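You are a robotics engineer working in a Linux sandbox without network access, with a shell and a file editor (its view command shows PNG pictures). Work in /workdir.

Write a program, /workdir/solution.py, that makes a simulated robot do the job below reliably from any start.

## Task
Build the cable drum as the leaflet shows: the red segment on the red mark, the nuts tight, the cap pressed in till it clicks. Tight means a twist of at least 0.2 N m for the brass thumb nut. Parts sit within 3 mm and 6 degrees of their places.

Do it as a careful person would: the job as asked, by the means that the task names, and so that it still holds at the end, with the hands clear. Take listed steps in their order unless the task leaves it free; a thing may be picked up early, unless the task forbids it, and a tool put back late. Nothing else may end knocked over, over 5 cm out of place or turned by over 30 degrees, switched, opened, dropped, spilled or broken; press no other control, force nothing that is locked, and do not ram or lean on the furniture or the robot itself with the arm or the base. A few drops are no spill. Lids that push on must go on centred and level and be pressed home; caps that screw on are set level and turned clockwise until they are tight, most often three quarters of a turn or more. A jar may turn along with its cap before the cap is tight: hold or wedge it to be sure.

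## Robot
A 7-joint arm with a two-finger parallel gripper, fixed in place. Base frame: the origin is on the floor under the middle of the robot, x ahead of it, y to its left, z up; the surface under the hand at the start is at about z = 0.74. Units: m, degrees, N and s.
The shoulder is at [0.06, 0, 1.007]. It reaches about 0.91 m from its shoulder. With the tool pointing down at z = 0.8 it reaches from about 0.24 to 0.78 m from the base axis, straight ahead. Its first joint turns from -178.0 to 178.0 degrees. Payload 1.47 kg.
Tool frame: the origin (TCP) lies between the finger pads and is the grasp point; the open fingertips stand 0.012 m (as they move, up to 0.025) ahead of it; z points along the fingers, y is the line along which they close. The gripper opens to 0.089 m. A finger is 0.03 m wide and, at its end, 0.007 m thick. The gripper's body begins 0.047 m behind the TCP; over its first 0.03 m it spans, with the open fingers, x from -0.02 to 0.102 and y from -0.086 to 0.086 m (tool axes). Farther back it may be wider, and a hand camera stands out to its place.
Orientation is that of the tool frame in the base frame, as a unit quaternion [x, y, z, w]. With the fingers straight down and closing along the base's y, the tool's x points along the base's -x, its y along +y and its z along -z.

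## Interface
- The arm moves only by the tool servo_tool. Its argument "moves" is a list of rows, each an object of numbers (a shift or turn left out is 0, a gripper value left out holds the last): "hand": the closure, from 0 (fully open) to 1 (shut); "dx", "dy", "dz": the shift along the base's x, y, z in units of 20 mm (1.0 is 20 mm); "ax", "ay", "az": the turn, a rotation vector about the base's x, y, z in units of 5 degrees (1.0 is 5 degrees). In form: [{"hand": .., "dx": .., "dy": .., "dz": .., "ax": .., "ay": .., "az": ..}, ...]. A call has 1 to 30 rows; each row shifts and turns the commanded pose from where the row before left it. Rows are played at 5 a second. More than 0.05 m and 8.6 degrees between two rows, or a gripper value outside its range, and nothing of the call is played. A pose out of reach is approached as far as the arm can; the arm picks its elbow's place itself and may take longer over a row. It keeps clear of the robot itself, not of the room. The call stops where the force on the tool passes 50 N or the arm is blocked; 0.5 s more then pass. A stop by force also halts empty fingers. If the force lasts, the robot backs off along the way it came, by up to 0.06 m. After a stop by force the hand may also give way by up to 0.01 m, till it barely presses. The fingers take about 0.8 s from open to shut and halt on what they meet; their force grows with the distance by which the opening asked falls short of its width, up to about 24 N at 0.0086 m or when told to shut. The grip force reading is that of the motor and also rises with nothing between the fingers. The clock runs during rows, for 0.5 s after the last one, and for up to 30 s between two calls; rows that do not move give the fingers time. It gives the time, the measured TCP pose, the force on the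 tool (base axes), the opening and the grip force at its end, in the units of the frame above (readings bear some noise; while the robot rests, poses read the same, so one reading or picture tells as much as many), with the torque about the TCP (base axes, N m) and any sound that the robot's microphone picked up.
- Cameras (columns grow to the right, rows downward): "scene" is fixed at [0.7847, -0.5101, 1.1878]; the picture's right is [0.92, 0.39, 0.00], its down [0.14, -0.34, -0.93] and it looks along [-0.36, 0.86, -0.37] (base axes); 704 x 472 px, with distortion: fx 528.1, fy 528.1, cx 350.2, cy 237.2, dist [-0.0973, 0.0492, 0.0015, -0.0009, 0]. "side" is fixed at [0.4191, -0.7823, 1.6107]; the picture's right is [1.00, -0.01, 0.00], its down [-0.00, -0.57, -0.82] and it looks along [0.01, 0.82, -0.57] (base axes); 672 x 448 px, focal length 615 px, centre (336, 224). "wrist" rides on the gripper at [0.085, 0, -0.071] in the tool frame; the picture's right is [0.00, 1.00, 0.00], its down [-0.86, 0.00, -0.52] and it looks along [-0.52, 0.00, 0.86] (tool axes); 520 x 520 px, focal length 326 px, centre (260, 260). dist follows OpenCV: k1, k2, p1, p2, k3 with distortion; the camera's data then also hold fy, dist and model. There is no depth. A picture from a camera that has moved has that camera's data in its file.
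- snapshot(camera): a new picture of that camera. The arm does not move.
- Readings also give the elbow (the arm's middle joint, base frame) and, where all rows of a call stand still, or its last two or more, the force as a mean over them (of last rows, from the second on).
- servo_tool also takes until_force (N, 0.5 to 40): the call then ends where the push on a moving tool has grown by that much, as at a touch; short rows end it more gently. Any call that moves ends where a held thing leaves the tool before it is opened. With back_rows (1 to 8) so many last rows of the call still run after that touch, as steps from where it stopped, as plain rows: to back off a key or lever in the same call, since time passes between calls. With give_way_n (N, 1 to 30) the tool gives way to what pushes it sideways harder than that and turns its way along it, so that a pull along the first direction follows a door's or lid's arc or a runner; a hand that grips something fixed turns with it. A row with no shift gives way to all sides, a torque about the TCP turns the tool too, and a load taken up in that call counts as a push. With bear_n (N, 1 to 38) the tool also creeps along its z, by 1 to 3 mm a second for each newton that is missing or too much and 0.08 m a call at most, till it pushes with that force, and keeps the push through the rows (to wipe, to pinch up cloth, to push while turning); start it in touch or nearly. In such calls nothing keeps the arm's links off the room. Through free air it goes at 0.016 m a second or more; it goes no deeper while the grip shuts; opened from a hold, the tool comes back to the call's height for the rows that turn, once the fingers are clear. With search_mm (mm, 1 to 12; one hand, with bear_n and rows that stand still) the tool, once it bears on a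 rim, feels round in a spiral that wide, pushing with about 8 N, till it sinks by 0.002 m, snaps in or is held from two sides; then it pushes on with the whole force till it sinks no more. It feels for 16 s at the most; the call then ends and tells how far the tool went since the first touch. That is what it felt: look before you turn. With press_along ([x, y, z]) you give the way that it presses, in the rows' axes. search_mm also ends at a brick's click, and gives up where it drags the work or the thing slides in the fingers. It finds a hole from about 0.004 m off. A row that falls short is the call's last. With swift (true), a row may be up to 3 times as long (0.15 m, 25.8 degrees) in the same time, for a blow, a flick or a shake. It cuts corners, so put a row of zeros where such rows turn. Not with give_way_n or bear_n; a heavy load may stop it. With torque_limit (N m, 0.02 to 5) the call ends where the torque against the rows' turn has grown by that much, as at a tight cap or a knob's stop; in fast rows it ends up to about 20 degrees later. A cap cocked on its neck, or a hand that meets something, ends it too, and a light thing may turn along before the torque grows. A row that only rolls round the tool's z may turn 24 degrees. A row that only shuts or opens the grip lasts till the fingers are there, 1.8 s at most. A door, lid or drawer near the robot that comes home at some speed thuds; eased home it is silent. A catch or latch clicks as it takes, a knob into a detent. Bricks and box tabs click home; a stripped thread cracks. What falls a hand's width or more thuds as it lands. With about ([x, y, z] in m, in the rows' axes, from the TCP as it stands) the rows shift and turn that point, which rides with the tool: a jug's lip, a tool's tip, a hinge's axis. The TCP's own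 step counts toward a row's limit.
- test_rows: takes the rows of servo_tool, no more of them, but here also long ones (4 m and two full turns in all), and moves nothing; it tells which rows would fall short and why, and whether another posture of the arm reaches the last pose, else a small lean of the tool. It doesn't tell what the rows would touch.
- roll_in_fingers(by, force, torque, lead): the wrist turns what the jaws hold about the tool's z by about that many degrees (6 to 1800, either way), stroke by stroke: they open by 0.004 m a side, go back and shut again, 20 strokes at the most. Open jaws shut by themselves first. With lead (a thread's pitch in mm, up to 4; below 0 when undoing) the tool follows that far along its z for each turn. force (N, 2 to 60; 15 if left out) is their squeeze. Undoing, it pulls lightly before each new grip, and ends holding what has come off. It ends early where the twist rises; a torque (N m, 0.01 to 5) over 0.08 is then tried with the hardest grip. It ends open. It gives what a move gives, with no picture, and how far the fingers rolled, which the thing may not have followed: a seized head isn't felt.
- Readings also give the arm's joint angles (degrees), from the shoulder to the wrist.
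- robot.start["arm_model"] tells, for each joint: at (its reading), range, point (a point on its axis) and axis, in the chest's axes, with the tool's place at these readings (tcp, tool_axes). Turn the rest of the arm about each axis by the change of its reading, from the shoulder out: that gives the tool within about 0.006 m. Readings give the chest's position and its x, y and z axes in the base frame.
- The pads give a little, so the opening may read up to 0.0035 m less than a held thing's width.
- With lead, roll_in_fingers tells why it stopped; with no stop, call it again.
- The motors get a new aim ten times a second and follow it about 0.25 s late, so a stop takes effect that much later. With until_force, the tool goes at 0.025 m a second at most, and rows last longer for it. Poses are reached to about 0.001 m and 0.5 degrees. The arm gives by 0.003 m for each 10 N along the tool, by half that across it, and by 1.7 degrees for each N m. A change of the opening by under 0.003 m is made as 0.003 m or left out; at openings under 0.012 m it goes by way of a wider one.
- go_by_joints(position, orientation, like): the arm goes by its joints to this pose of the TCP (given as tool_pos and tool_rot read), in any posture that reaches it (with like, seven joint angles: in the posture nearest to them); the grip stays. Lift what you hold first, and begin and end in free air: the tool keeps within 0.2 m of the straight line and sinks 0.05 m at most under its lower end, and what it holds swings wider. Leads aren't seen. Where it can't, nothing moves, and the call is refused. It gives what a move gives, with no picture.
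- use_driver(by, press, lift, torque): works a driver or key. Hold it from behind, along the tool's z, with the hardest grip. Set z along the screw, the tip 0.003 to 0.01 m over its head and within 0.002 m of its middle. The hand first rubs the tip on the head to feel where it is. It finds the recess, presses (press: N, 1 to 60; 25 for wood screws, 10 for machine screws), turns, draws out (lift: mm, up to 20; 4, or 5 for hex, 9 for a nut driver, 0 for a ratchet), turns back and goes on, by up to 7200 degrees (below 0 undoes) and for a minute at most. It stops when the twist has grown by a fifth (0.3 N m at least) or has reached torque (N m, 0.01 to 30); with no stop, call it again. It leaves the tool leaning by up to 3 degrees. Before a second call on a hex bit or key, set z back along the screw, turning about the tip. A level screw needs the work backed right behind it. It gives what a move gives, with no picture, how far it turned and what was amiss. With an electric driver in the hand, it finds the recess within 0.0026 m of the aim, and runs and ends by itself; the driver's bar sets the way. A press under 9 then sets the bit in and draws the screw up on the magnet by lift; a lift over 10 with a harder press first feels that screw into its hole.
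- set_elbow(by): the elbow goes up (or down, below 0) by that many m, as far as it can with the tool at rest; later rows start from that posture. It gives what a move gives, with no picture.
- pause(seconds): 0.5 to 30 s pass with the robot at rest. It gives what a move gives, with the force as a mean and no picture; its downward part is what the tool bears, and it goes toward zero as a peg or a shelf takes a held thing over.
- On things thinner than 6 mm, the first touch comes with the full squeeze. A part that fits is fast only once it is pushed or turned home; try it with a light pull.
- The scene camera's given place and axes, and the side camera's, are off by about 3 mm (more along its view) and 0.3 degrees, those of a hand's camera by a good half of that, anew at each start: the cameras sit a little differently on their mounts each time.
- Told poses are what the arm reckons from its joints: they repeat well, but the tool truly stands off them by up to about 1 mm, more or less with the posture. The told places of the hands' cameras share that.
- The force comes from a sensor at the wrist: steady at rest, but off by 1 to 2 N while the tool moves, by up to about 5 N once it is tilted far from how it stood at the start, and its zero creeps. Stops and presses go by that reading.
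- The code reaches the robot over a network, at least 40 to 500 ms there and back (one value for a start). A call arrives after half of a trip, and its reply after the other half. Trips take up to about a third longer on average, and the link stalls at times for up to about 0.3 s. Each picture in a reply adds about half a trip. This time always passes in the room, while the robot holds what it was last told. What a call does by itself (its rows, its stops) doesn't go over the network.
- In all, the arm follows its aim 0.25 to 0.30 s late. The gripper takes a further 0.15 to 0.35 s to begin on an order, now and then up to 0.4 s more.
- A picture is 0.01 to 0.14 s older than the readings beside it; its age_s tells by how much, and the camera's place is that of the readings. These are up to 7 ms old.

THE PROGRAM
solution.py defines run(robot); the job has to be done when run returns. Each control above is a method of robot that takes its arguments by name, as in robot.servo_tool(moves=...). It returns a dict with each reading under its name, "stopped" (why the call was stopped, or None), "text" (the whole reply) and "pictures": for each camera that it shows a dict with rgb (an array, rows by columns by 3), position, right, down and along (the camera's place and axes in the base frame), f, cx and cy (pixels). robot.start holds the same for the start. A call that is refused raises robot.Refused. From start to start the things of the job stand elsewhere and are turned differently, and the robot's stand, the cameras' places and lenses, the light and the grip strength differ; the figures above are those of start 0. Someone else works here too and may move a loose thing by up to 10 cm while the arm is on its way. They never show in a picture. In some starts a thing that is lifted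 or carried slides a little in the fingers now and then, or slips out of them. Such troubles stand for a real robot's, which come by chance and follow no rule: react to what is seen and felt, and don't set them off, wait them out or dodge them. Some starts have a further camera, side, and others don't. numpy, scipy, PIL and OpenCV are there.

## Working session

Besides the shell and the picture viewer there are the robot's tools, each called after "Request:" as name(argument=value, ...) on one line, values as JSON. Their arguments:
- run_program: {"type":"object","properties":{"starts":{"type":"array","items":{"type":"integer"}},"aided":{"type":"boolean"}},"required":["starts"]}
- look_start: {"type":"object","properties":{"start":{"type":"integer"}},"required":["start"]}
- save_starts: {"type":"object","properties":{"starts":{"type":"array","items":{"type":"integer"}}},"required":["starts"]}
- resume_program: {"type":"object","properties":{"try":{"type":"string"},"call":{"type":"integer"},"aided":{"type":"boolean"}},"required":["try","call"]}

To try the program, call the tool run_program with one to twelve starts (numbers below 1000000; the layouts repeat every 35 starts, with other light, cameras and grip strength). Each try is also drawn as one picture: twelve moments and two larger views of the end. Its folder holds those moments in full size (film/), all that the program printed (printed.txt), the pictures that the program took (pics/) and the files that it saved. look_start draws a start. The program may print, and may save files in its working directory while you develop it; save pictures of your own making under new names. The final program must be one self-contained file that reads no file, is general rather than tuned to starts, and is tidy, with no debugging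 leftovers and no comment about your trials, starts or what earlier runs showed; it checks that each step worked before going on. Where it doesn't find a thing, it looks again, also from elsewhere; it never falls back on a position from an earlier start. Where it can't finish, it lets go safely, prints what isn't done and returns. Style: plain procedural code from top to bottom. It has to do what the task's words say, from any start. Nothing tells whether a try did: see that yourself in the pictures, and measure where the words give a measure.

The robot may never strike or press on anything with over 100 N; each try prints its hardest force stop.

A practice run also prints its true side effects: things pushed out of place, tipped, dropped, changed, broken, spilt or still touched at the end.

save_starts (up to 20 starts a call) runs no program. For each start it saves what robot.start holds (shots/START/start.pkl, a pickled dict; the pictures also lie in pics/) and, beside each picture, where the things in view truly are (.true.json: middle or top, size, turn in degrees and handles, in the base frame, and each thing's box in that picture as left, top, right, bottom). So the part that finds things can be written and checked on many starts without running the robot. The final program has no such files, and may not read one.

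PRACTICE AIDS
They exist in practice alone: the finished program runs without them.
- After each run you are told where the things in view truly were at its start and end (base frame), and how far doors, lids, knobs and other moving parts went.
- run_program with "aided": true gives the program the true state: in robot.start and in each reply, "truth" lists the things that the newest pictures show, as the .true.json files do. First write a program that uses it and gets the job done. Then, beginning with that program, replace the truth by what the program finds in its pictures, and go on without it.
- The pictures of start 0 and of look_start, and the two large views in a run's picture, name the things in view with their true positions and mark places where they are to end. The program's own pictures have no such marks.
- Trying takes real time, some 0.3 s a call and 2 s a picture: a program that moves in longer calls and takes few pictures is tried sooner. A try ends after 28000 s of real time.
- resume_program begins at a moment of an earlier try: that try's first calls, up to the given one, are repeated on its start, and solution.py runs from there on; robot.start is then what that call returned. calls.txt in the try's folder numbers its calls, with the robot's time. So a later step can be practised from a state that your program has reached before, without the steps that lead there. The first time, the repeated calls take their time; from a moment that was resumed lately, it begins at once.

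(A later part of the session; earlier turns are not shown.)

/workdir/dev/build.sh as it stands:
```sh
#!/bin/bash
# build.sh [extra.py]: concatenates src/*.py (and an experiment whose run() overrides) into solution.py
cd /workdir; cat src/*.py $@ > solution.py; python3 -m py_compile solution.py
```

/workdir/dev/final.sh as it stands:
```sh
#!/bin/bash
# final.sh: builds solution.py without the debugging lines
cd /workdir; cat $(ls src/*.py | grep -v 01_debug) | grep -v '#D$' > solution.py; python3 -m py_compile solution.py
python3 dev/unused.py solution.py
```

Request:
run_program(starts=[166464,621160,136144,655800,354853,643590,783209,208352,119222,668072,656166,733808])

```text
start 166464: the program ran to its end; ended at 984 s after 490 calls; force stops 0; side effects: none; picture: runs/025_start166464/film.png
truly, at the start (base frame, m): red rim segment middle [0.39, 0.468, 0.765], turned -43.0 degrees; white rim segment middle [0.217, 0.459, 0.765], turned -45.0 degrees; white rim segment middle [0.415, 0.515, 0.765], turned -42.0 degrees; white rim segment middle [0.368, 0.685, 0.764], turned 47.0 degrees; white rim segment middle [0.334, 0.411, 0.765], turned -44.0 degrees; white rim segment middle [0.225, 0.592, 0.762], turned 83.0 degrees; top drum cheek middle [0.723, 0.171, 0.771], turned -45.0 degrees; spacer sleeve middle [0.374, 0.324, 0.766], turned -45.0 degrees; spacer sleeve middle [0.385, 0.282, 0.766], turned -82.0 degrees; spacer sleeve middle [0.33, 0.337, 0.766], turned -57.0 degrees; anchor pin middle [0.607, 0.083, 0.774], turned 22.0 degrees; brass thumb nut middle [0.491, 0.208, 0.761], turned -45.0 degrees; brass thumb nut middle [0.533, 0.165, 0.761], turned -45.0 degrees; brass thumb nut middle [0.447, 0.25, 0.761],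 turned -22.0 degrees; shaft cap middle [0.648, 0.052, 0.763], turned -24.0 degrees; drum hub middle [0.542, 0.351, 0.798], turned -45.0 degrees
truly, at the end (base frame, m): red rim segment middle [0.488, 0.296, 0.799], turned -45.0 degrees; white rim segment middle [0.618, 0.331, 0.799], turned 75.0 degrees; white rim segment middle [0.563, 0.276, 0.799], turned 15.0 degrees; white rim segment middle [0.467, 0.372, 0.799], turned -105.0 degrees; white rim segment middle [0.599, 0.407, 0.799], turned 135.0 degrees; white rim segment middle [0.523, 0.427, 0.799], turned -165.0 degrees; top drum cheek middle [0.543, 0.352, 0.822], turned -45.0 degrees; spacer sleeve middle [0.557, 0.404, 0.8], turned 60.0 degrees; spacer sleeve middle [0.581, 0.313, 0.8], turned 173.0 degrees; spacer sleeve middle [0.49, 0.338, 0.8], turned -8.0 degrees; anchor pin middle [0.484, 0.293, 0.811], turned 19.0 degrees; brass thumb nut middle [0.491, 0.338, 0.824], turned -82.0 degrees; brass thumb nut middle [0.557, 0.404, 0.824], turned -39.0 degrees; brass thumb nut middle [0.581, 0.313, 0.824], turned -40.0 degrees; shaft cap middle [0.543, 0.352, 0.844], turned -9.0 degrees; drum hub middle [0.543, 0.352, 0.798], turned -45.0 degrees
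The nut is tight at 0.26 N m.
The nut is tight at 0.26 N m.
The nut is tight at 0.28 N m.
The drum is built.

start 621160: the program ran to its end; ended at 1161 s after 516 calls; force stops 0; side effects: none; picture: runs/025_start621160/film.png
truly, at the start (base frame, m): red rim segment middle [0.39, 0.539, 0.765], turned -43.0 degrees; white rim segment middle [0.29, 0.671, 0.765], turned 145.0 degrees; white rim segment middle [0.447, 0.595, 0.765], turned -47.0 degrees; white rim segment middle [0.375, 0.729, 0.765], turned 63.0 degrees; white rim segment middle [0.334, 0.482, 0.765], turned -44.0 degrees; white rim segment middle [0.273, 0.541, 0.765], turned -133.0 degrees; top drum cheek middle [0.723, 0.242, 0.771], turned -45.0 degrees; spacer sleeve middle [0.316, 0.436, 0.766], turned 74.0 degrees; spacer sleeve middle [0.352, 0.359, 0.748], turned 135.0 degrees; spacer sleeve middle [0.251, 0.446, 0.748], turned -44.0 degrees; anchor pin middle [0.682, 0.088, 0.776], turned -45.0 degrees; brass thumb nut middle [0.475, 0.273, 0.761], turned -154.0 degrees; brass thumb nut middle [0.533, 0.236, 0.761], turned -45.0 degrees; brass thumb nut middle [0.576, 0.194, 0.761], turned -45.0 degrees; shaft cap middle [0.627, 0.139, 0.763], turned -45.0 degrees; drum hub middle [0.542, 0.422, 0.798], turned -45.0 degrees
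truly, at the end (base frame, m): red rim segment middle [0.487, 0.366, 0.799], turned -45.0 degrees; white rim segment middle [0.563, 0.346, 0.799], turned 15.0 degrees; white rim segment middle [0.598, 0.477, 0.799], turned 135.0 degrees; white rim segment middle [0.467, 0.442, 0.799], turned -105.0 degrees; white rim segment middle [0.523, 0.497, 0.799], turned -165.0 degrees; white rim segment middle [0.618, 0.401, 0.799], turned 75.0 degrees; top drum cheek middle [0.543, 0.421, 0.822], turned -45.0 degrees; spacer sleeve middle [0.491, 0.408, 0.8], turned 62.0 degrees; spacer sleeve middle [0.557, 0.473, 0.8], turned -127.0 degrees; spacer sleeve middle [0.58, 0.384, 0.8], turned 15.0 degrees; anchor pin middle [0.485, 0.362, 0.811], turned -30.0 degrees; brass thumb nut middle [0.556, 0.474, 0.824], turned -162.0 degrees; brass thumb nut middle [0.49, 0.408, 0.824], turned -39.0 degrees; brass thumb nut middle [0.581, 0.383, 0.824], turned -52.0 degrees; shaft cap middle [0.542, 0.422, 0.844], turned -45.0 degrees; drum hub middle [0.542, 0.422, 0.798], turned -45.0 degrees
The spacer sleeve slipped out of the fingers and is searched for.
The nut is tight at 0.28 N m.
The nut is tight at 0.24 N m.
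The nut is tight at 0.29 N m.
The drum is built.

start 136144: the program ran to its end; ended at 3563 s after 1378 calls; force stops 0; side effects: drum sleeve2 on the floor; picture: runs/025_start136144/film.png
truly, at the start (base frame, m): red rim segment middle [0.39, 0.468, 0.765], turned -43.0 degrees; white rim segment middle [0.3, 0.558, 0.765], turned -48.0 degrees; white rim segment middle [0.447, 0.524, 0.765], turned -47.0 degrees; white rim segment middle [0.427, 0.64, 0.758], turned -45.0 degrees; white rim segment middle [0.334, 0.411, 0.765], turned -44.0 degrees; white rim segment middle [0.243, 0.502, 0.765], turned -46.0 degrees; top drum cheek middle [0.723, 0.171, 0.771], turned -45.0 degrees; spacer sleeve middle [0.296, 0.381, 0.766], turned 55.0 degrees; spacer sleeve middle [0.25, 0.551, 0.766], turned 133.0 degrees; spacer sleeve middle [0.361, 0.269, 0.748], turned 135.0 degrees; anchor pin middle [0.682, 0.017, 0.776], turned -45.0 degrees; brass thumb nut middle [0.441, 0.237, 0.761], turned -64.0 degrees; brass thumb nut middle [0.534, 0.143, 0.761], turned 167.0 degrees; brass thumb nut middle [0.572, 0.102, 0.761], turned 52.0 degrees; shaft cap middle [0.658, 0.05, 0.763], turned 133.0 degrees; drum hub middle [0.542, 0.351, 0.798], turned -45.0 degrees
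truly, at the end (base frame, m): red rim segment middle [0.487, 0.296, 0.799], turned -45.0 degrees; white rim segment middle [0.597, 0.407, 0.799], turned 135.0 degrees; white rim segment middle [0.522, 0.427, 0.799], turned -165.0 degrees; white rim segment middle [0.467, 0.372, 0.799], turned -105.0 degrees; white rim segment middle [0.563, 0.276, 0.799], turned 15.0 degrees; white rim segment middle [0.619, 0.331, 0.799], turned 75.0 degrees; top drum cheek middle [0.723, 0.171, 0.771], turned -45.0 degrees; spacer sleeve middle [0.581, 0.313, 0.8], turned -124.0 degrees; spacer sleeve middle [0.556, 0.404, 0.8], turned -137.0 degrees; spacer sleeve middle [-0.192, 0.164, 0.012], turned -162.0 degrees; anchor pin middle [0.682, 0.017, 0.776], turned -45.0 degrees; brass thumb nut middle [0.441, 0.237, 0.761], turned -64.0 degrees; brass thumb nut middle [0.534, 0.143, 0.761], turned 167.0 degrees; brass thumb nut middle [0.572, 0.102, 0.761], turned 52.0 degrees; shaft cap middle [0.658, 0.05, 0.763], turned 133.0 degrees
The white rim segment slipped out of the fingers and is searched for.
The white rim segment slipped out of the fingers and is searched for.
The spacer sleeve slipped out of the fingers and is searched for.
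Not done: still to be built in: spacer sleeve, top drum cheek, brass thumb nut, brass thumb nut, brass thumb nut, anchor pin, shaft cap.

start 655800: the program ran to its end; ended at 1062 s after 503 calls; force stops 0; side effects: none; picture: runs/025_start655800/film.png
truly, at the start (base frame, m): red rim segment middle [0.39, 0.468, 0.765], turned -43.0 degrees; white rim segment middle [0.3, 0.558, 0.765], turned -48.0 degrees; white rim segment middle [0.447, 0.524, 0.765], turned -47.0 degrees; white rim segment middle [0.313, 0.677, 0.762], turned -91.0 degrees; white rim segment middle [0.334, 0.411, 0.765], turned -44.0 degrees; white rim segment middle [0.213, 0.509, 0.765], turned 30.0 degrees; top drum cheek middle [0.723, 0.171, 0.771], turned -45.0 degrees; spacer sleeve middle [0.424, 0.653, 0.748], turned 137.0 degrees; spacer sleeve middle [0.358, 0.306, 0.766], turned 5.0 degrees; spacer sleeve middle [0.239, 0.386, 0.748], turned 133.0 degrees; anchor pin middle [0.635, 0.107, 0.763], turned -146.0 degrees; brass thumb nut middle [0.421, 0.27, 0.761], turned -79.0 degrees; brass thumb nut middle [0.516, 0.148, 0.761], turned -46.0 degrees; brass thumb nut middle [0.576, 0.123, 0.761], turned -45.0 degrees; shaft cap middle [0.627, 0.068, 0.763], turned -45.0 degrees
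truly, at the end (base frame, m): red rim segment middle [0.487, 0.296, 0.799], turned -45.0 degrees; white rim segment middle [0.618, 0.331, 0.799], turned 75.0 degrees; white rim segment middle [0.599, 0.406, 0.799], turned 135.0 degrees; white rim segment middle [0.467, 0.372, 0.799], turned -106.0 degrees; white rim segment middle [0.563, 0.275, 0.799], turned 15.0 degrees; white rim segment middle [0.523, 0.427, 0.799], turned -165.0 degrees; top drum cheek middle [0.543, 0.351, 0.822], turned -46.0 degrees; spacer sleeve middle [0.581, 0.312, 0.8], turned 15.0 degrees; spacer sleeve middle [0.557, 0.404, 0.8], turned -10.0 degrees; spacer sleeve middle [0.49, 0.337, 0.8], turned -169.0 degrees; anchor pin middle [0.484, 0.293, 0.811], turned -1.0 degrees; brass thumb nut middle [0.49, 0.337, 0.824], turned -89.0 degrees; brass thumb nut middle [0.581, 0.313, 0.824], turned -38.0 degrees; brass thumb nut middle [0.557, 0.403, 0.824], turned -54.0 degrees; shaft cap middle [0.543, 0.351, 0.844], turned -15.0 degrees; drum hub middle [0.543, 0.351, 0.798], turned -45.0 degrees
The nut is tight at 0.31 N m.
The nut is tight at 0.27 N m.
The nut is tight at 0.28 N m.
The drum is built.

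start 354853: the program ran to its end; ended at 1050 s after 483 calls; force stops 0; side effects: none; picture: runs/025_start354853/film.png
truly, at the start (base frame, m): red rim segment middle [0.355, 0.503, 0.765], turned -43.0 degrees; white rim segment middle [0.197, 0.472, 0.765], turned 126.0 degrees; white rim segment middle [0.411, 0.56, 0.765], turned -47.0 degrees; white rim segment middle [0.251, 0.662, 0.765], turned 149.0 degrees; white rim segment middle [0.296, 0.464, 0.765], turned 134.0 degrees; white rim segment middle [0.151, 0.559, 0.765], turned -130.0 degrees; top drum cheek middle [0.687, 0.206, 0.771], turned -45.0 degrees; spacer sleeve middle [0.248, 0.418, 0.766], turned -172.0 degrees; spacer sleeve middle [0.318, 0.35, 0.766], turned 68.0 degrees; spacer sleeve middle [0.34, 0.59, 0.766], turned -62.0 degrees; anchor pin middle [0.669, 0.038, 0.774], turned 43.0 degrees; brass thumb nut middle [0.413, 0.228, 0.752], turned -47.0 degrees; brass thumb nut middle [0.498, 0.201, 0.761], turned -45.0 degrees; brass thumb nut middle [0.511, 0.137, 0.752], turned -42.0 degrees; shaft cap middle [0.588, 0.119, 0.763], turned 149.0 degrees; drum hub middle [0.507, 0.387, 0.798], turned -45.0 degrees
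truly, at the end (base frame, m): red rim segment middle [0.452, 0.331, 0.799], turned -45.0 degrees; white rim segment middle [0.528, 0.311, 0.799], turned 15.0 degrees; white rim segment middle [0.563, 0.442, 0.799], turned 135.0 degrees; white rim segment middle [0.487, 0.462, 0.799], turned -165.0 degrees; white rim segment middle [0.583, 0.366, 0.799], turned 75.0 degrees; white rim segment middle [0.432, 0.407, 0.799], turned -105.0 degrees; top drum cheek middle [0.508, 0.386, 0.822], turned -45.0 degrees; spacer sleeve middle [0.455, 0.373, 0.8], turned -157.0 degrees; spacer sleeve middle [0.545, 0.349, 0.8], turned 54.0 degrees; spacer sleeve middle [0.522, 0.439, 0.8], turned -1.0 degrees; anchor pin middle [0.449, 0.328, 0.811], turned 42.0 degrees; brass thumb nut middle [0.521, 0.439, 0.824], turned 13.0 degrees; brass thumb nut middle [0.455, 0.373, 0.824], turned -39.0 degrees; brass thumb nut middle [0.546, 0.348, 0.824], turned 97.0 degrees; shaft cap middle [0.507, 0.387, 0.844], turned 149.0 degrees; drum hub middle [0.507, 0.387, 0.798], turned -45.0 degrees
The nut is tight at 0.26 N m.
The nut is tight at 0.28 N m.
The nut is tight at 0.25 N m.
The drum is built.

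start 643590: the program ran to its end; ended at 1054 s after 505 calls; force stops 0; side effects: none; picture: runs/025_start643590/film.png
truly, at the start (base frame, m): red rim segment middle [0.319, 0.397, 0.765], turned -43.0 degrees; white rim segment middle [0.115, 0.417, 0.765], turned -51.0 degrees; white rim segment middle [0.376, 0.453, 0.765], turned -47.0 degrees; white rim segment middle [0.296, 0.63, 0.758], turned -45.0 degrees; white rim segment middle [0.263, 0.341, 0.765], turned -44.0 degrees; white rim segment middle [0.185, 0.449, 0.765], turned -47.0 degrees; top drum cheek middle [0.652, 0.1, 0.771], turned -45.0 degrees; spacer sleeve middle [0.296, 0.509, 0.766], turned -88.0 degrees; spacer sleeve middle [0.264, 0.259, 0.766], turned -169.0 degrees; spacer sleeve middle [0.339, 0.166, 0.752], turned -97.0 degrees; anchor pin middle [0.611, -0.054, 0.776], turned -45.0 degrees; brass thumb nut middle [0.411, 0.156, 0.761], turned -135.0 degrees; brass thumb nut middle [0.462, 0.095, 0.761], turned -45.0 degrees; brass thumb nut middle [0.51, 0.03, 0.761], turned 83.0 degrees; shaft cap middle [0.556, -0.002, 0.763], turned -45.0 degrees; drum hub middle [0.472, 0.281, 0.798], turned -45.0 degrees
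truly, at the end (base frame, m): red rim segment middle [0.416, 0.225, 0.799], turned -45.0 degrees; white rim segment middle [0.452, 0.356, 0.799], turned -165.0 degrees; white rim segment middle [0.527, 0.336, 0.799], turned 135.0 degrees; white rim segment middle [0.396, 0.301, 0.799], turned -105.0 degrees; white rim segment middle [0.548, 0.26, 0.799], turned 75.0 degrees; white rim segment middle [0.492, 0.205, 0.799], turned 15.0 degrees; top drum cheek middle [0.472, 0.28, 0.822], turned -45.0 degrees; spacer sleeve middle [0.485, 0.333, 0.8], turned -42.0 degrees; spacer sleeve middle [0.51, 0.242, 0.8], turned -79.0 degrees; spacer sleeve middle [0.42, 0.267, 0.8], turned -112.0 degrees; anchor pin middle [0.414, 0.222, 0.811], turned -15.0 degrees; brass thumb nut middle [0.42, 0.267, 0.824], turned -158.0 degrees; brass thumb nut middle [0.51, 0.242, 0.824], turned -37.0 degrees; brass thumb nut middle [0.486, 0.333, 0.824], turned 107.0 degrees; shaft cap middle [0.472, 0.28, 0.844], turned -45.0 degrees; drum hub middle [0.472, 0.28, 0.798], turned -45.0 degrees
The white rim segment slipped out of the fingers and is searched for.
The nut is tight at 0.25 N m.
The nut is tight at 0.25 N m.
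The nut is tight at 0.25 N m.
The drum is built.

start 783209: the program ran to its end; ended at 1369 s after 613 calls; force stops 0; side effects: none; picture: runs/025_start783209/film.png
truly, at the start (base frame, m): red rim segment middle [0.249, 0.468, 0.765], turned -43.0 degrees; white rim segment middle [0.17, 0.61, 0.765], turned 135.0 degrees; white rim segment middle [0.305, 0.524, 0.765], turned -47.0 degrees; white rim segment middle [0.223, 0.66, 0.765], turned 127.0 degrees; white rim segment middle [0.192, 0.411, 0.765], turned -44.0 degrees; white rim segment middle [0.062, 0.534, 0.765], turned -65.0 degrees; top drum cheek middle [0.581, 0.171, 0.771], turned -45.0 degrees; spacer sleeve middle [0.104, 0.435, 0.766], turned -165.0 degrees; spacer sleeve middle [0.269, 0.288, 0.766], turned -45.0 degrees; spacer sleeve middle [0.217, 0.266, 0.748], turned 136.0 degrees; anchor pin middle [0.54, 0.017, 0.776], turned -45.0 degrees; brass thumb nut middle [0.166, 0.333, 0.752], turned -44.0 degrees; brass thumb nut middle [0.267, 0.229, 0.752], turned -44.0 degrees; brass thumb nut middle [0.398, 0.134, 0.761], turned 163.0 degrees; shaft cap middle [0.486, 0.068, 0.763], turned -45.0 degrees
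truly, at the end (base frame, m): red rim segment middle [0.346, 0.296, 0.799], turned -45.0 degrees; white rim segment middle [0.477, 0.331, 0.799], turned 75.0 degrees; white rim segment middle [0.456, 0.407, 0.799], turned 135.0 degrees; white rim segment middle [0.326, 0.372, 0.799], turned -105.0 degrees; white rim segment middle [0.381, 0.427, 0.799], turned -165.0 degrees; white rim segment middle [0.422, 0.276, 0.799], turned 15.0 degrees; top drum cheek middle [0.401, 0.351, 0.822], turned -45.0 degrees; spacer sleeve middle [0.415, 0.404, 0.8], turned 105.0 degrees; spacer sleeve middle [0.439, 0.313, 0.8], turned 30.0 degrees; spacer sleeve middle [0.349, 0.337, 0.8], turned 93.0 degrees; anchor pin middle [0.343, 0.293, 0.811], turned -15.0 degrees; brass thumb nut middle [0.44, 0.313, 0.824], turned -4.0 degrees; brass thumb nut middle [0.415, 0.404, 0.824], turned 53.0 degrees; brass thumb nut middle [0.349, 0.337, 0.824], turned 155.0 degrees; shaft cap middle [0.401, 0.351, 0.844], turned -45.0 degrees; drum hub middle [0.401, 0.351, 0.798], turned -45.0 degrees
The nut is tight at 0.28 N m.
The nut is tight at 0.24 N m.
The nut is tight at 0.27 N m.
The drum is built.

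start 208352: the program ran to its end; ended at 1211 s after 499 calls; force stops 0; side effects: none; picture: runs/025_start208352/film.png
truly, at the start (base frame, m): red rim segment middle [0.319, 0.468, 0.765], turned -43.0 degrees; white rim segment middle [0.29, 0.602, 0.765], turned 56.0 degrees; white rim segment middle [0.376, 0.524, 0.765], turned -47.0 degrees; white rim segment middle [0.258, 0.67, 0.765], turned -122.0 degrees; white rim segment middle [0.263, 0.411, 0.765], turned -44.0 degrees; white rim segment middle [0.158, 0.511, 0.765], turned 11.0 degrees; top drum cheek middle [0.652, 0.171, 0.771], turned -45.0 degrees; spacer sleeve middle [0.273, 0.293, 0.748], turned -46.0 degrees; spacer sleeve middle [0.234, 0.321, 0.748], turned -43.0 degrees; spacer sleeve middle [0.355, 0.246, 0.766], turned -72.0 degrees; anchor pin middle [0.598, 0.041, 0.774], turned -48.0 degrees; brass thumb nut middle [0.42, 0.208, 0.761], turned -45.0 degrees; brass thumb nut middle [0.462, 0.165, 0.761], turned -45.0 degrees; brass thumb nut middle [0.505, 0.123, 0.761], turned -45.0 degrees; shaft cap middle [0.557, 0.068, 0.763], turned -45.0 degrees; drum hub middle [0.472, 0.351, 0.798], turned -45.0 degrees
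truly, at the end (base frame, m): red rim segment middle [0.417, 0.296, 0.799], turned -45.0 degrees; white rim segment middle [0.548, 0.331, 0.799], turned 75.0 degrees; white rim segment middle [0.528, 0.407, 0.799], turned 135.0 degrees; white rim segment middle [0.396, 0.371, 0.799], turned -105.0 degrees; white rim segment middle [0.493, 0.275, 0.799], turned 15.0 degrees; white rim segment middle [0.452, 0.427, 0.799], turned -165.0 degrees; top drum cheek middle [0.473, 0.351, 0.822], turned -45.0 degrees; spacer sleeve middle [0.42, 0.337, 0.8], turned -60.0 degrees; spacer sleeve middle [0.51, 0.313, 0.8], turned 29.0 degrees; spacer sleeve middle [0.486, 0.403, 0.8], turned -28.0 degrees; anchor pin middle [0.414, 0.293, 0.811], turned -21.0 degrees; brass thumb nut middle [0.51, 0.313, 0.824], turned -55.0 degrees; brass thumb nut middle [0.486, 0.403, 0.824], turned -57.0 degrees; brass thumb nut middle [0.42, 0.337, 0.824], turned -24.0 degrees; shaft cap middle [0.472, 0.351, 0.844], turned -30.0 degrees; drum hub middle [0.472, 0.351, 0.798], turned -45.0 degrees
The nut is tight at 0.27 N m.
The nut is tight at 0.28 N m.
The nut is tight at 0.27 N m.
The drum is built.

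start 119222: the program ran to its end; ended at 946 s after 461 calls; force stops 0; side effects: none; picture: runs/025_start119222/film.png
truly, at the start (base frame, m): red rim segment middle [0.319, 0.539, 0.765], turned -43.0 degrees; white rim segment middle [0.229, 0.629, 0.765], turned -48.0 degrees; white rim segment middle [0.376, 0.595, 0.765], turned -47.0 degrees; white rim segment middle [0.335, 0.718, 0.764], turned -164.0 degrees; white rim segment middle [0.263, 0.482, 0.765], turned -44.0 degrees; white rim segment middle [0.106, 0.567, 0.765], turned 85.0 degrees; top drum cheek middle [0.652, 0.242, 0.771], turned -45.0 degrees; spacer sleeve middle [0.171, 0.537, 0.766], turned 54.0 degrees; spacer sleeve middle [0.34, 0.358, 0.766], turned -45.0 degrees; spacer sleeve middle [0.302, 0.327, 0.748], turned 135.0 degrees; anchor pin middle [0.535, 0.172, 0.774], turned 142.0 degrees; brass thumb nut middle [0.42, 0.279, 0.761], turned -45.0 degrees; brass thumb nut middle [0.361, 0.322, 0.761], turned 86.0 degrees; brass thumb nut middle [0.505, 0.194, 0.761], turned -45.0 degrees; shaft cap middle [0.557, 0.139, 0.763], turned -45.0 degrees
truly, at the end (base frame, m): red rim segment middle [0.417, 0.366, 0.799], turned -45.0 degrees; white rim segment middle [0.547, 0.402, 0.799], turned 75.0 degrees; white rim segment middle [0.527, 0.478, 0.799], turned 135.0 degrees; white rim segment middle [0.396, 0.442, 0.799], turned -105.0 degrees; white rim segment middle [0.452, 0.498, 0.799], turned -165.0 degrees; white rim segment middle [0.493, 0.347, 0.799], turned 15.0 degrees; top drum cheek middle [0.472, 0.422, 0.822], turned -45.0 degrees; spacer sleeve middle [0.486, 0.475, 0.8], turned 128.0 degrees; spacer sleeve middle [0.511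, 0.384, 0.8], turned -75.0 degrees; spacer sleeve middle [0.42, 0.408, 0.8], turned -60.0 degrees; anchor pin middle [0.414, 0.363, 0.811], turned 161.0 degrees; brass thumb nut middle [0.486, 0.474, 0.824], turned -54.0 degrees; brass thumb nut middle [0.42, 0.408, 0.824], turned 77.0 degrees; brass thumb nut middle [0.51, 0.384, 0.824], turned -53.0 degrees; shaft cap middle [0.472, 0.422, 0.844], turned -16.0 degrees; drum hub middle [0.472, 0.422, 0.798], turned -45.0 degrees
The nut is tight at 0.31 N m.
The nut is tight at 0.26 N m.
The nut is tight at 0.27 N m.
The drum is built.

start 668072: the program ran to its end; ended at 1178 s after 505 calls; force stops 0; side effects: none; picture: runs/025_start668072/film.png
truly, at the start (base frame, m): red rim segment middle [0.425, 0.362, 0.765], turned -43.0 degrees; white rim segment middle [0.319, 0.486, 0.765], turned 158.0 degrees; white rim segment middle [0.482, 0.418, 0.765], turned -47.0 degrees; white rim segment middle [0.348, 0.566, 0.763], turned 142.0 degrees; white rim segment middle [0.369, 0.305, 0.765], turned -44.0 degrees; white rim segment middle [0.285, 0.417, 0.765], turned 121.0 degrees; top drum cheek middle [0.758, 0.065, 0.771], turned -45.0 degrees; spacer sleeve middle [0.409, 0.218, 0.766], turned -45.0 degrees; spacer sleeve middle [0.433, 0.131, 0.748], turned -44.0 degrees; spacer sleeve middle [0.274, 0.283, 0.748], turned -46.0 degrees; anchor pin middle [0.667, -0.065, 0.774], turned -51.0 degrees; brass thumb nut middle [0.526, 0.102, 0.761], turned -45.0 degrees; brass thumb nut middle [0.482, 0.129, 0.761], turned -35.0 degrees; brass thumb nut middle [0.606, -0.001, 0.761], turned 69.0 degrees; shaft cap middle [0.66, -0.033, 0.763], turned -46.0 degrees; drum hub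 middle [0.578, 0.245, 0.798], turned -45.0 degrees
truly, at the end (base frame, m): red rim segment middle [0.522, 0.189, 0.799], turned -45.0 degrees; white rim segment middle [0.654, 0.224, 0.799], turned 75.0 degrees; white rim segment middle [0.502, 0.266, 0.799], turned -105.0 degrees; white rim segment middle [0.598, 0.169, 0.799], turned 15.0 degrees; white rim segment middle [0.634, 0.3, 0.799], turned 134.0 degrees; white rim segment middle [0.558, 0.321, 0.799], turned -165.0 degrees; top drum cheek middle [0.577, 0.245, 0.822], turned -45.0 degrees; spacer sleeve middle [0.593, 0.297, 0.8], turned -46.0 degrees; spacer sleeve middle [0.616, 0.207, 0.8], turned 180.0 degrees; spacer sleeve middle [0.525, 0.231, 0.8], turned -45.0 degrees; anchor pin middle [0.519, 0.187, 0.811], turned -123.0 degrees; brass thumb nut middle [0.616, 0.207, 0.824], turned -55.0 degrees; brass thumb nut middle [0.526, 0.231, 0.824], turned -73.0 degrees; brass thumb nut middle [0.592, 0.297, 0.824], turned 57.0 degrees; shaft cap middle [0.578, 0.245, 0.844], turned -46.0 degrees; drum hub middle [0.578, 0.245, 0.798], turned -45.0 degrees
The nut is tight at 0.25 N m.
The nut is tight at 0.27 N m.
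The nut is tight at 0.33 N m.
The drum is built.

start 656166: the program ran to its end; ended at 1584 s after 661 calls; force stops 0; side effects: none; picture: runs/025_start656166/film.png
truly, at the start (base frame, m): red rim segment middle [0.461, 0.468, 0.765], turned -43.0 degrees; white rim segment middle [0.371, 0.558, 0.765], turned -48.0 degrees; white rim segment middle [0.518, 0.524, 0.765], turned -47.0 degrees; white rim segment middle [0.419, 0.629, 0.765], turned -154.0 degrees; white rim segment middle [0.404, 0.411, 0.765], turned -44.0 degrees; white rim segment middle [0.252, 0.539, 0.763], turned -20.0 degrees; top drum cheek middle [0.793, 0.171, 0.771], turned -45.0 degrees; spacer sleeve middle [0.409, 0.464, 0.766], turned 111.0 degrees; spacer sleeve middle [0.482, 0.288, 0.766], turned -45.0 degrees; spacer sleeve middle [0.515, 0.226, 0.766], turned -131.0 degrees; anchor pin middle [0.752, 0.017, 0.776], turned -45.0 degrees; brass thumb nut middle [0.571, 0.183, 0.761], turned 46.0 degrees; brass thumb nut middle [0.593, 0.118, 0.753], turned -58.0 degrees; brass thumb nut middle [0.668, 0.109, 0.761], turned 46.0 degrees; shaft cap middle [0.698, 0.068, 0.763], turned -45.0 degrees
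truly, at the end (base frame, m): red rim segment middle [0.558, 0.296, 0.799], turned -45.0 degrees; white rim segment middle [0.689, 0.331, 0.799], turned 75.0 degrees; white rim segment middle [0.538, 0.372, 0.799], turned -105.0 degrees; white rim segment middle [0.592, 0.427, 0.799], turned -165.0 degrees; white rim segment middle [0.634, 0.276, 0.799], turned 15.0 degrees; white rim segment middle [0.669, 0.407, 0.799], turned 135.0 degrees; top drum cheek middle [0.614, 0.351, 0.822], turned -45.0 degrees; spacer sleeve middle [0.651, 0.313, 0.8], turned 95.0 degrees; spacer sleeve middle [0.627, 0.403, 0.8], turned -57.0 degrees; spacer sleeve middle [0.561, 0.337, 0.8], turned -105.0 degrees; anchor pin middle [0.555, 0.293, 0.811], turned -45.0 degrees; brass thumb nut middle [0.561, 0.337, 0.824], turned 53.0 degrees; brass thumb nut middle [0.627, 0.404, 0.824], turned -29.0 degrees; brass thumb nut middle [0.651, 0.313, 0.824], turned 38.0 degrees; shaft cap middle [0.613, 0.351, 0.844], turned -45.0 degrees; drum hub middle [0.613, 0.351, 0.798], turned -45.0 degrees
The spacer sleeve slipped out of the fingers and is searched for.
The nut is tight at 0.27 N m.
The nut is tight at 0.26 N m.
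The nut is tight at 0.24 N m.
The drum is built.

start 733808: the program ran to its end; ended at 1106 s after 499 calls; force stops 0; side effects: none; picture: runs/025_start733808/film.png
truly, at the start (base frame, m): red rim segment middle [0.425, 0.503, 0.765], turned -43.0 degrees; white rim segment middle [0.305, 0.633, 0.765], turned 151.0 degrees; white rim segment middle [0.482, 0.56, 0.765], turned -47.0 degrees; white rim segment middle [0.395, 0.702, 0.765], turned 28.0 degrees; white rim segment middle [0.369, 0.447, 0.765], turned -44.0 degrees; white rim segment middle [0.268, 0.515, 0.765], turned 11.0 degrees; top drum cheek middle [0.758, 0.206, 0.771], turned -45.0 degrees; spacer sleeve middle [0.325, 0.428, 0.766], turned 162.0 degrees; spacer sleeve middle [0.407, 0.329, 0.766], turned -11.0 degrees; spacer sleeve middle [0.483, 0.286, 0.766], turned -45.0 degrees; anchor pin middle [0.717, 0.052, 0.776], turned -45.0 degrees; brass thumb nut middle [0.624, 0.155, 0.761], turned 123.0 degrees; brass thumb nut middle [0.524, 0.241, 0.761], turned 78.0 degrees; brass thumb nut middle [0.364, 0.351, 0.751], turned -36.0 degrees; shaft cap middle [0.663, 0.104, 0.763], turned -45.0 degrees
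truly, at the end (base frame, m): red rim segment middle [0.523, 0.332, 0.799], turned -45.0 degrees; white rim segment middle [0.558, 0.463, 0.799], turned -165.0 degrees; white rim segment middle [0.654, 0.367, 0.799], turned 75.0 degrees; white rim segment middle [0.503, 0.407, 0.799], turned -105.0 degrees; white rim segment middle [0.634, 0.442, 0.799], turned 135.0 degrees; white rim segment middle [0.599, 0.312, 0.799], turned 15.0 degrees; top drum cheek middle [0.579, 0.387, 0.822], turned -45.0 degrees; spacer sleeve middle [0.526, 0.374, 0.8], turned 132.0 degrees; spacer sleeve middle [0.593, 0.439, 0.8], turned 63.0 degrees; spacer sleeve middle [0.617, 0.349, 0.8], turned 165.0 degrees; anchor pin middle [0.52, 0.329, 0.811], turned -45.0 degrees; brass thumb nut middle [0.592, 0.439, 0.824], turned 112.0 degrees; brass thumb nut middle [0.616, 0.349, 0.824], turned 70.0 degrees; brass thumb nut middle [0.526, 0.373, 0.824], turned -39.0 degrees; shaft cap middle [0.578, 0.387, 0.844], turned -45.0 degrees; drum hub middle [0.578, 0.387, 0.798], turned -45.0 degrees
The nut is tight at 0.34 N m.
The nut is tight at 0.30 N m.
The nut is tight at 0.35 N m.
The drum is built.
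```

```bash
cd /workdir; cmp solution.py final_025.py.txt && echo same; ls runs/025_start136144 runs/025_start136144/film; ls runs/025_start136144/pics | wc -l; ls runs/025_start136144/pics | sed -n 1,12p; cat runs/025_start136144/printed.txt; sed -n 1,5p runs/025_start136144/calls.txt
```

```text
same
runs/025_start136144:
calls.txt
film
film.png
pics
printed.txt
solution.py

runs/025_start136144/film:
00_0s.png
01_57s.png
02_186s.png
03_307s.png
04_481s.png
05_908s.png
06_1125s.png
07_1571s.png
08_1935s.png
09_2383s.png
10_3260s.png
11_3563s.png
1152
000_scene.json
000_scene.png
000_side.json
000_side.png
000_wrist.json
000_wrist.png
003_wrist.json
003_wrist.png
005_wrist.json
005_wrist.png
008_wrist.json
008_wrist.png
The white rim segment slipped out of the fingers and is searched for.
The white rim segment slipped out of the fingers and is searched for.
The spacer sleeve slipped out of the fingers and is searched for.
Not done: still to be built in: spacer sleeve, top drum cheek, brass thumb nut, brass thumb nut, brass thumb nut, anchor pin, shaft cap.
1 6.7 s servo_tool
2 7.1 s snapshot
3 11.6 s servo_tool
4 12.0 s snapshot
5 16.5 s servo_tool
```

View /workdir/runs/025_start136144/film.png

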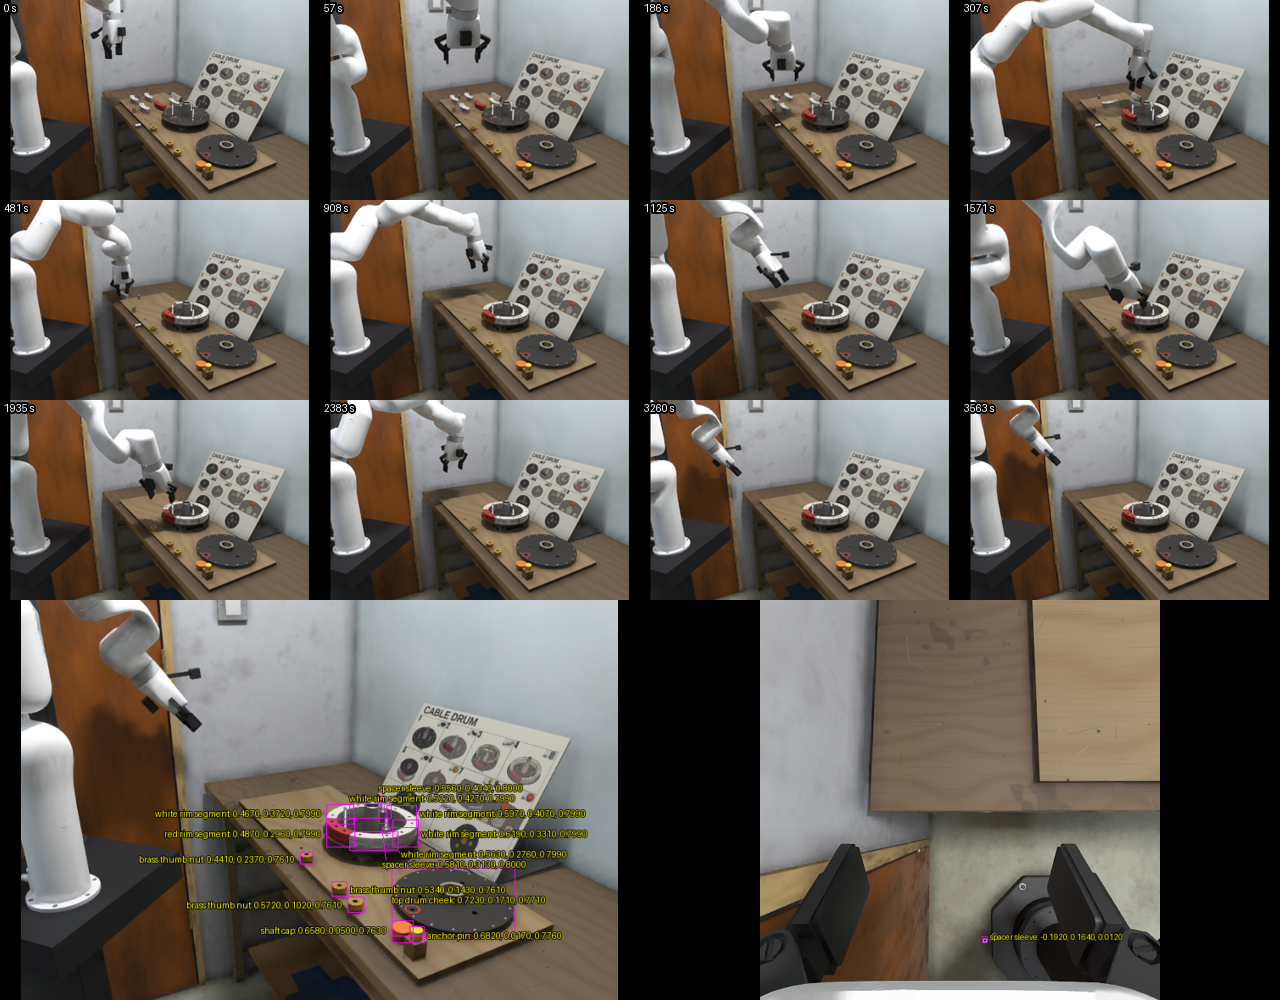

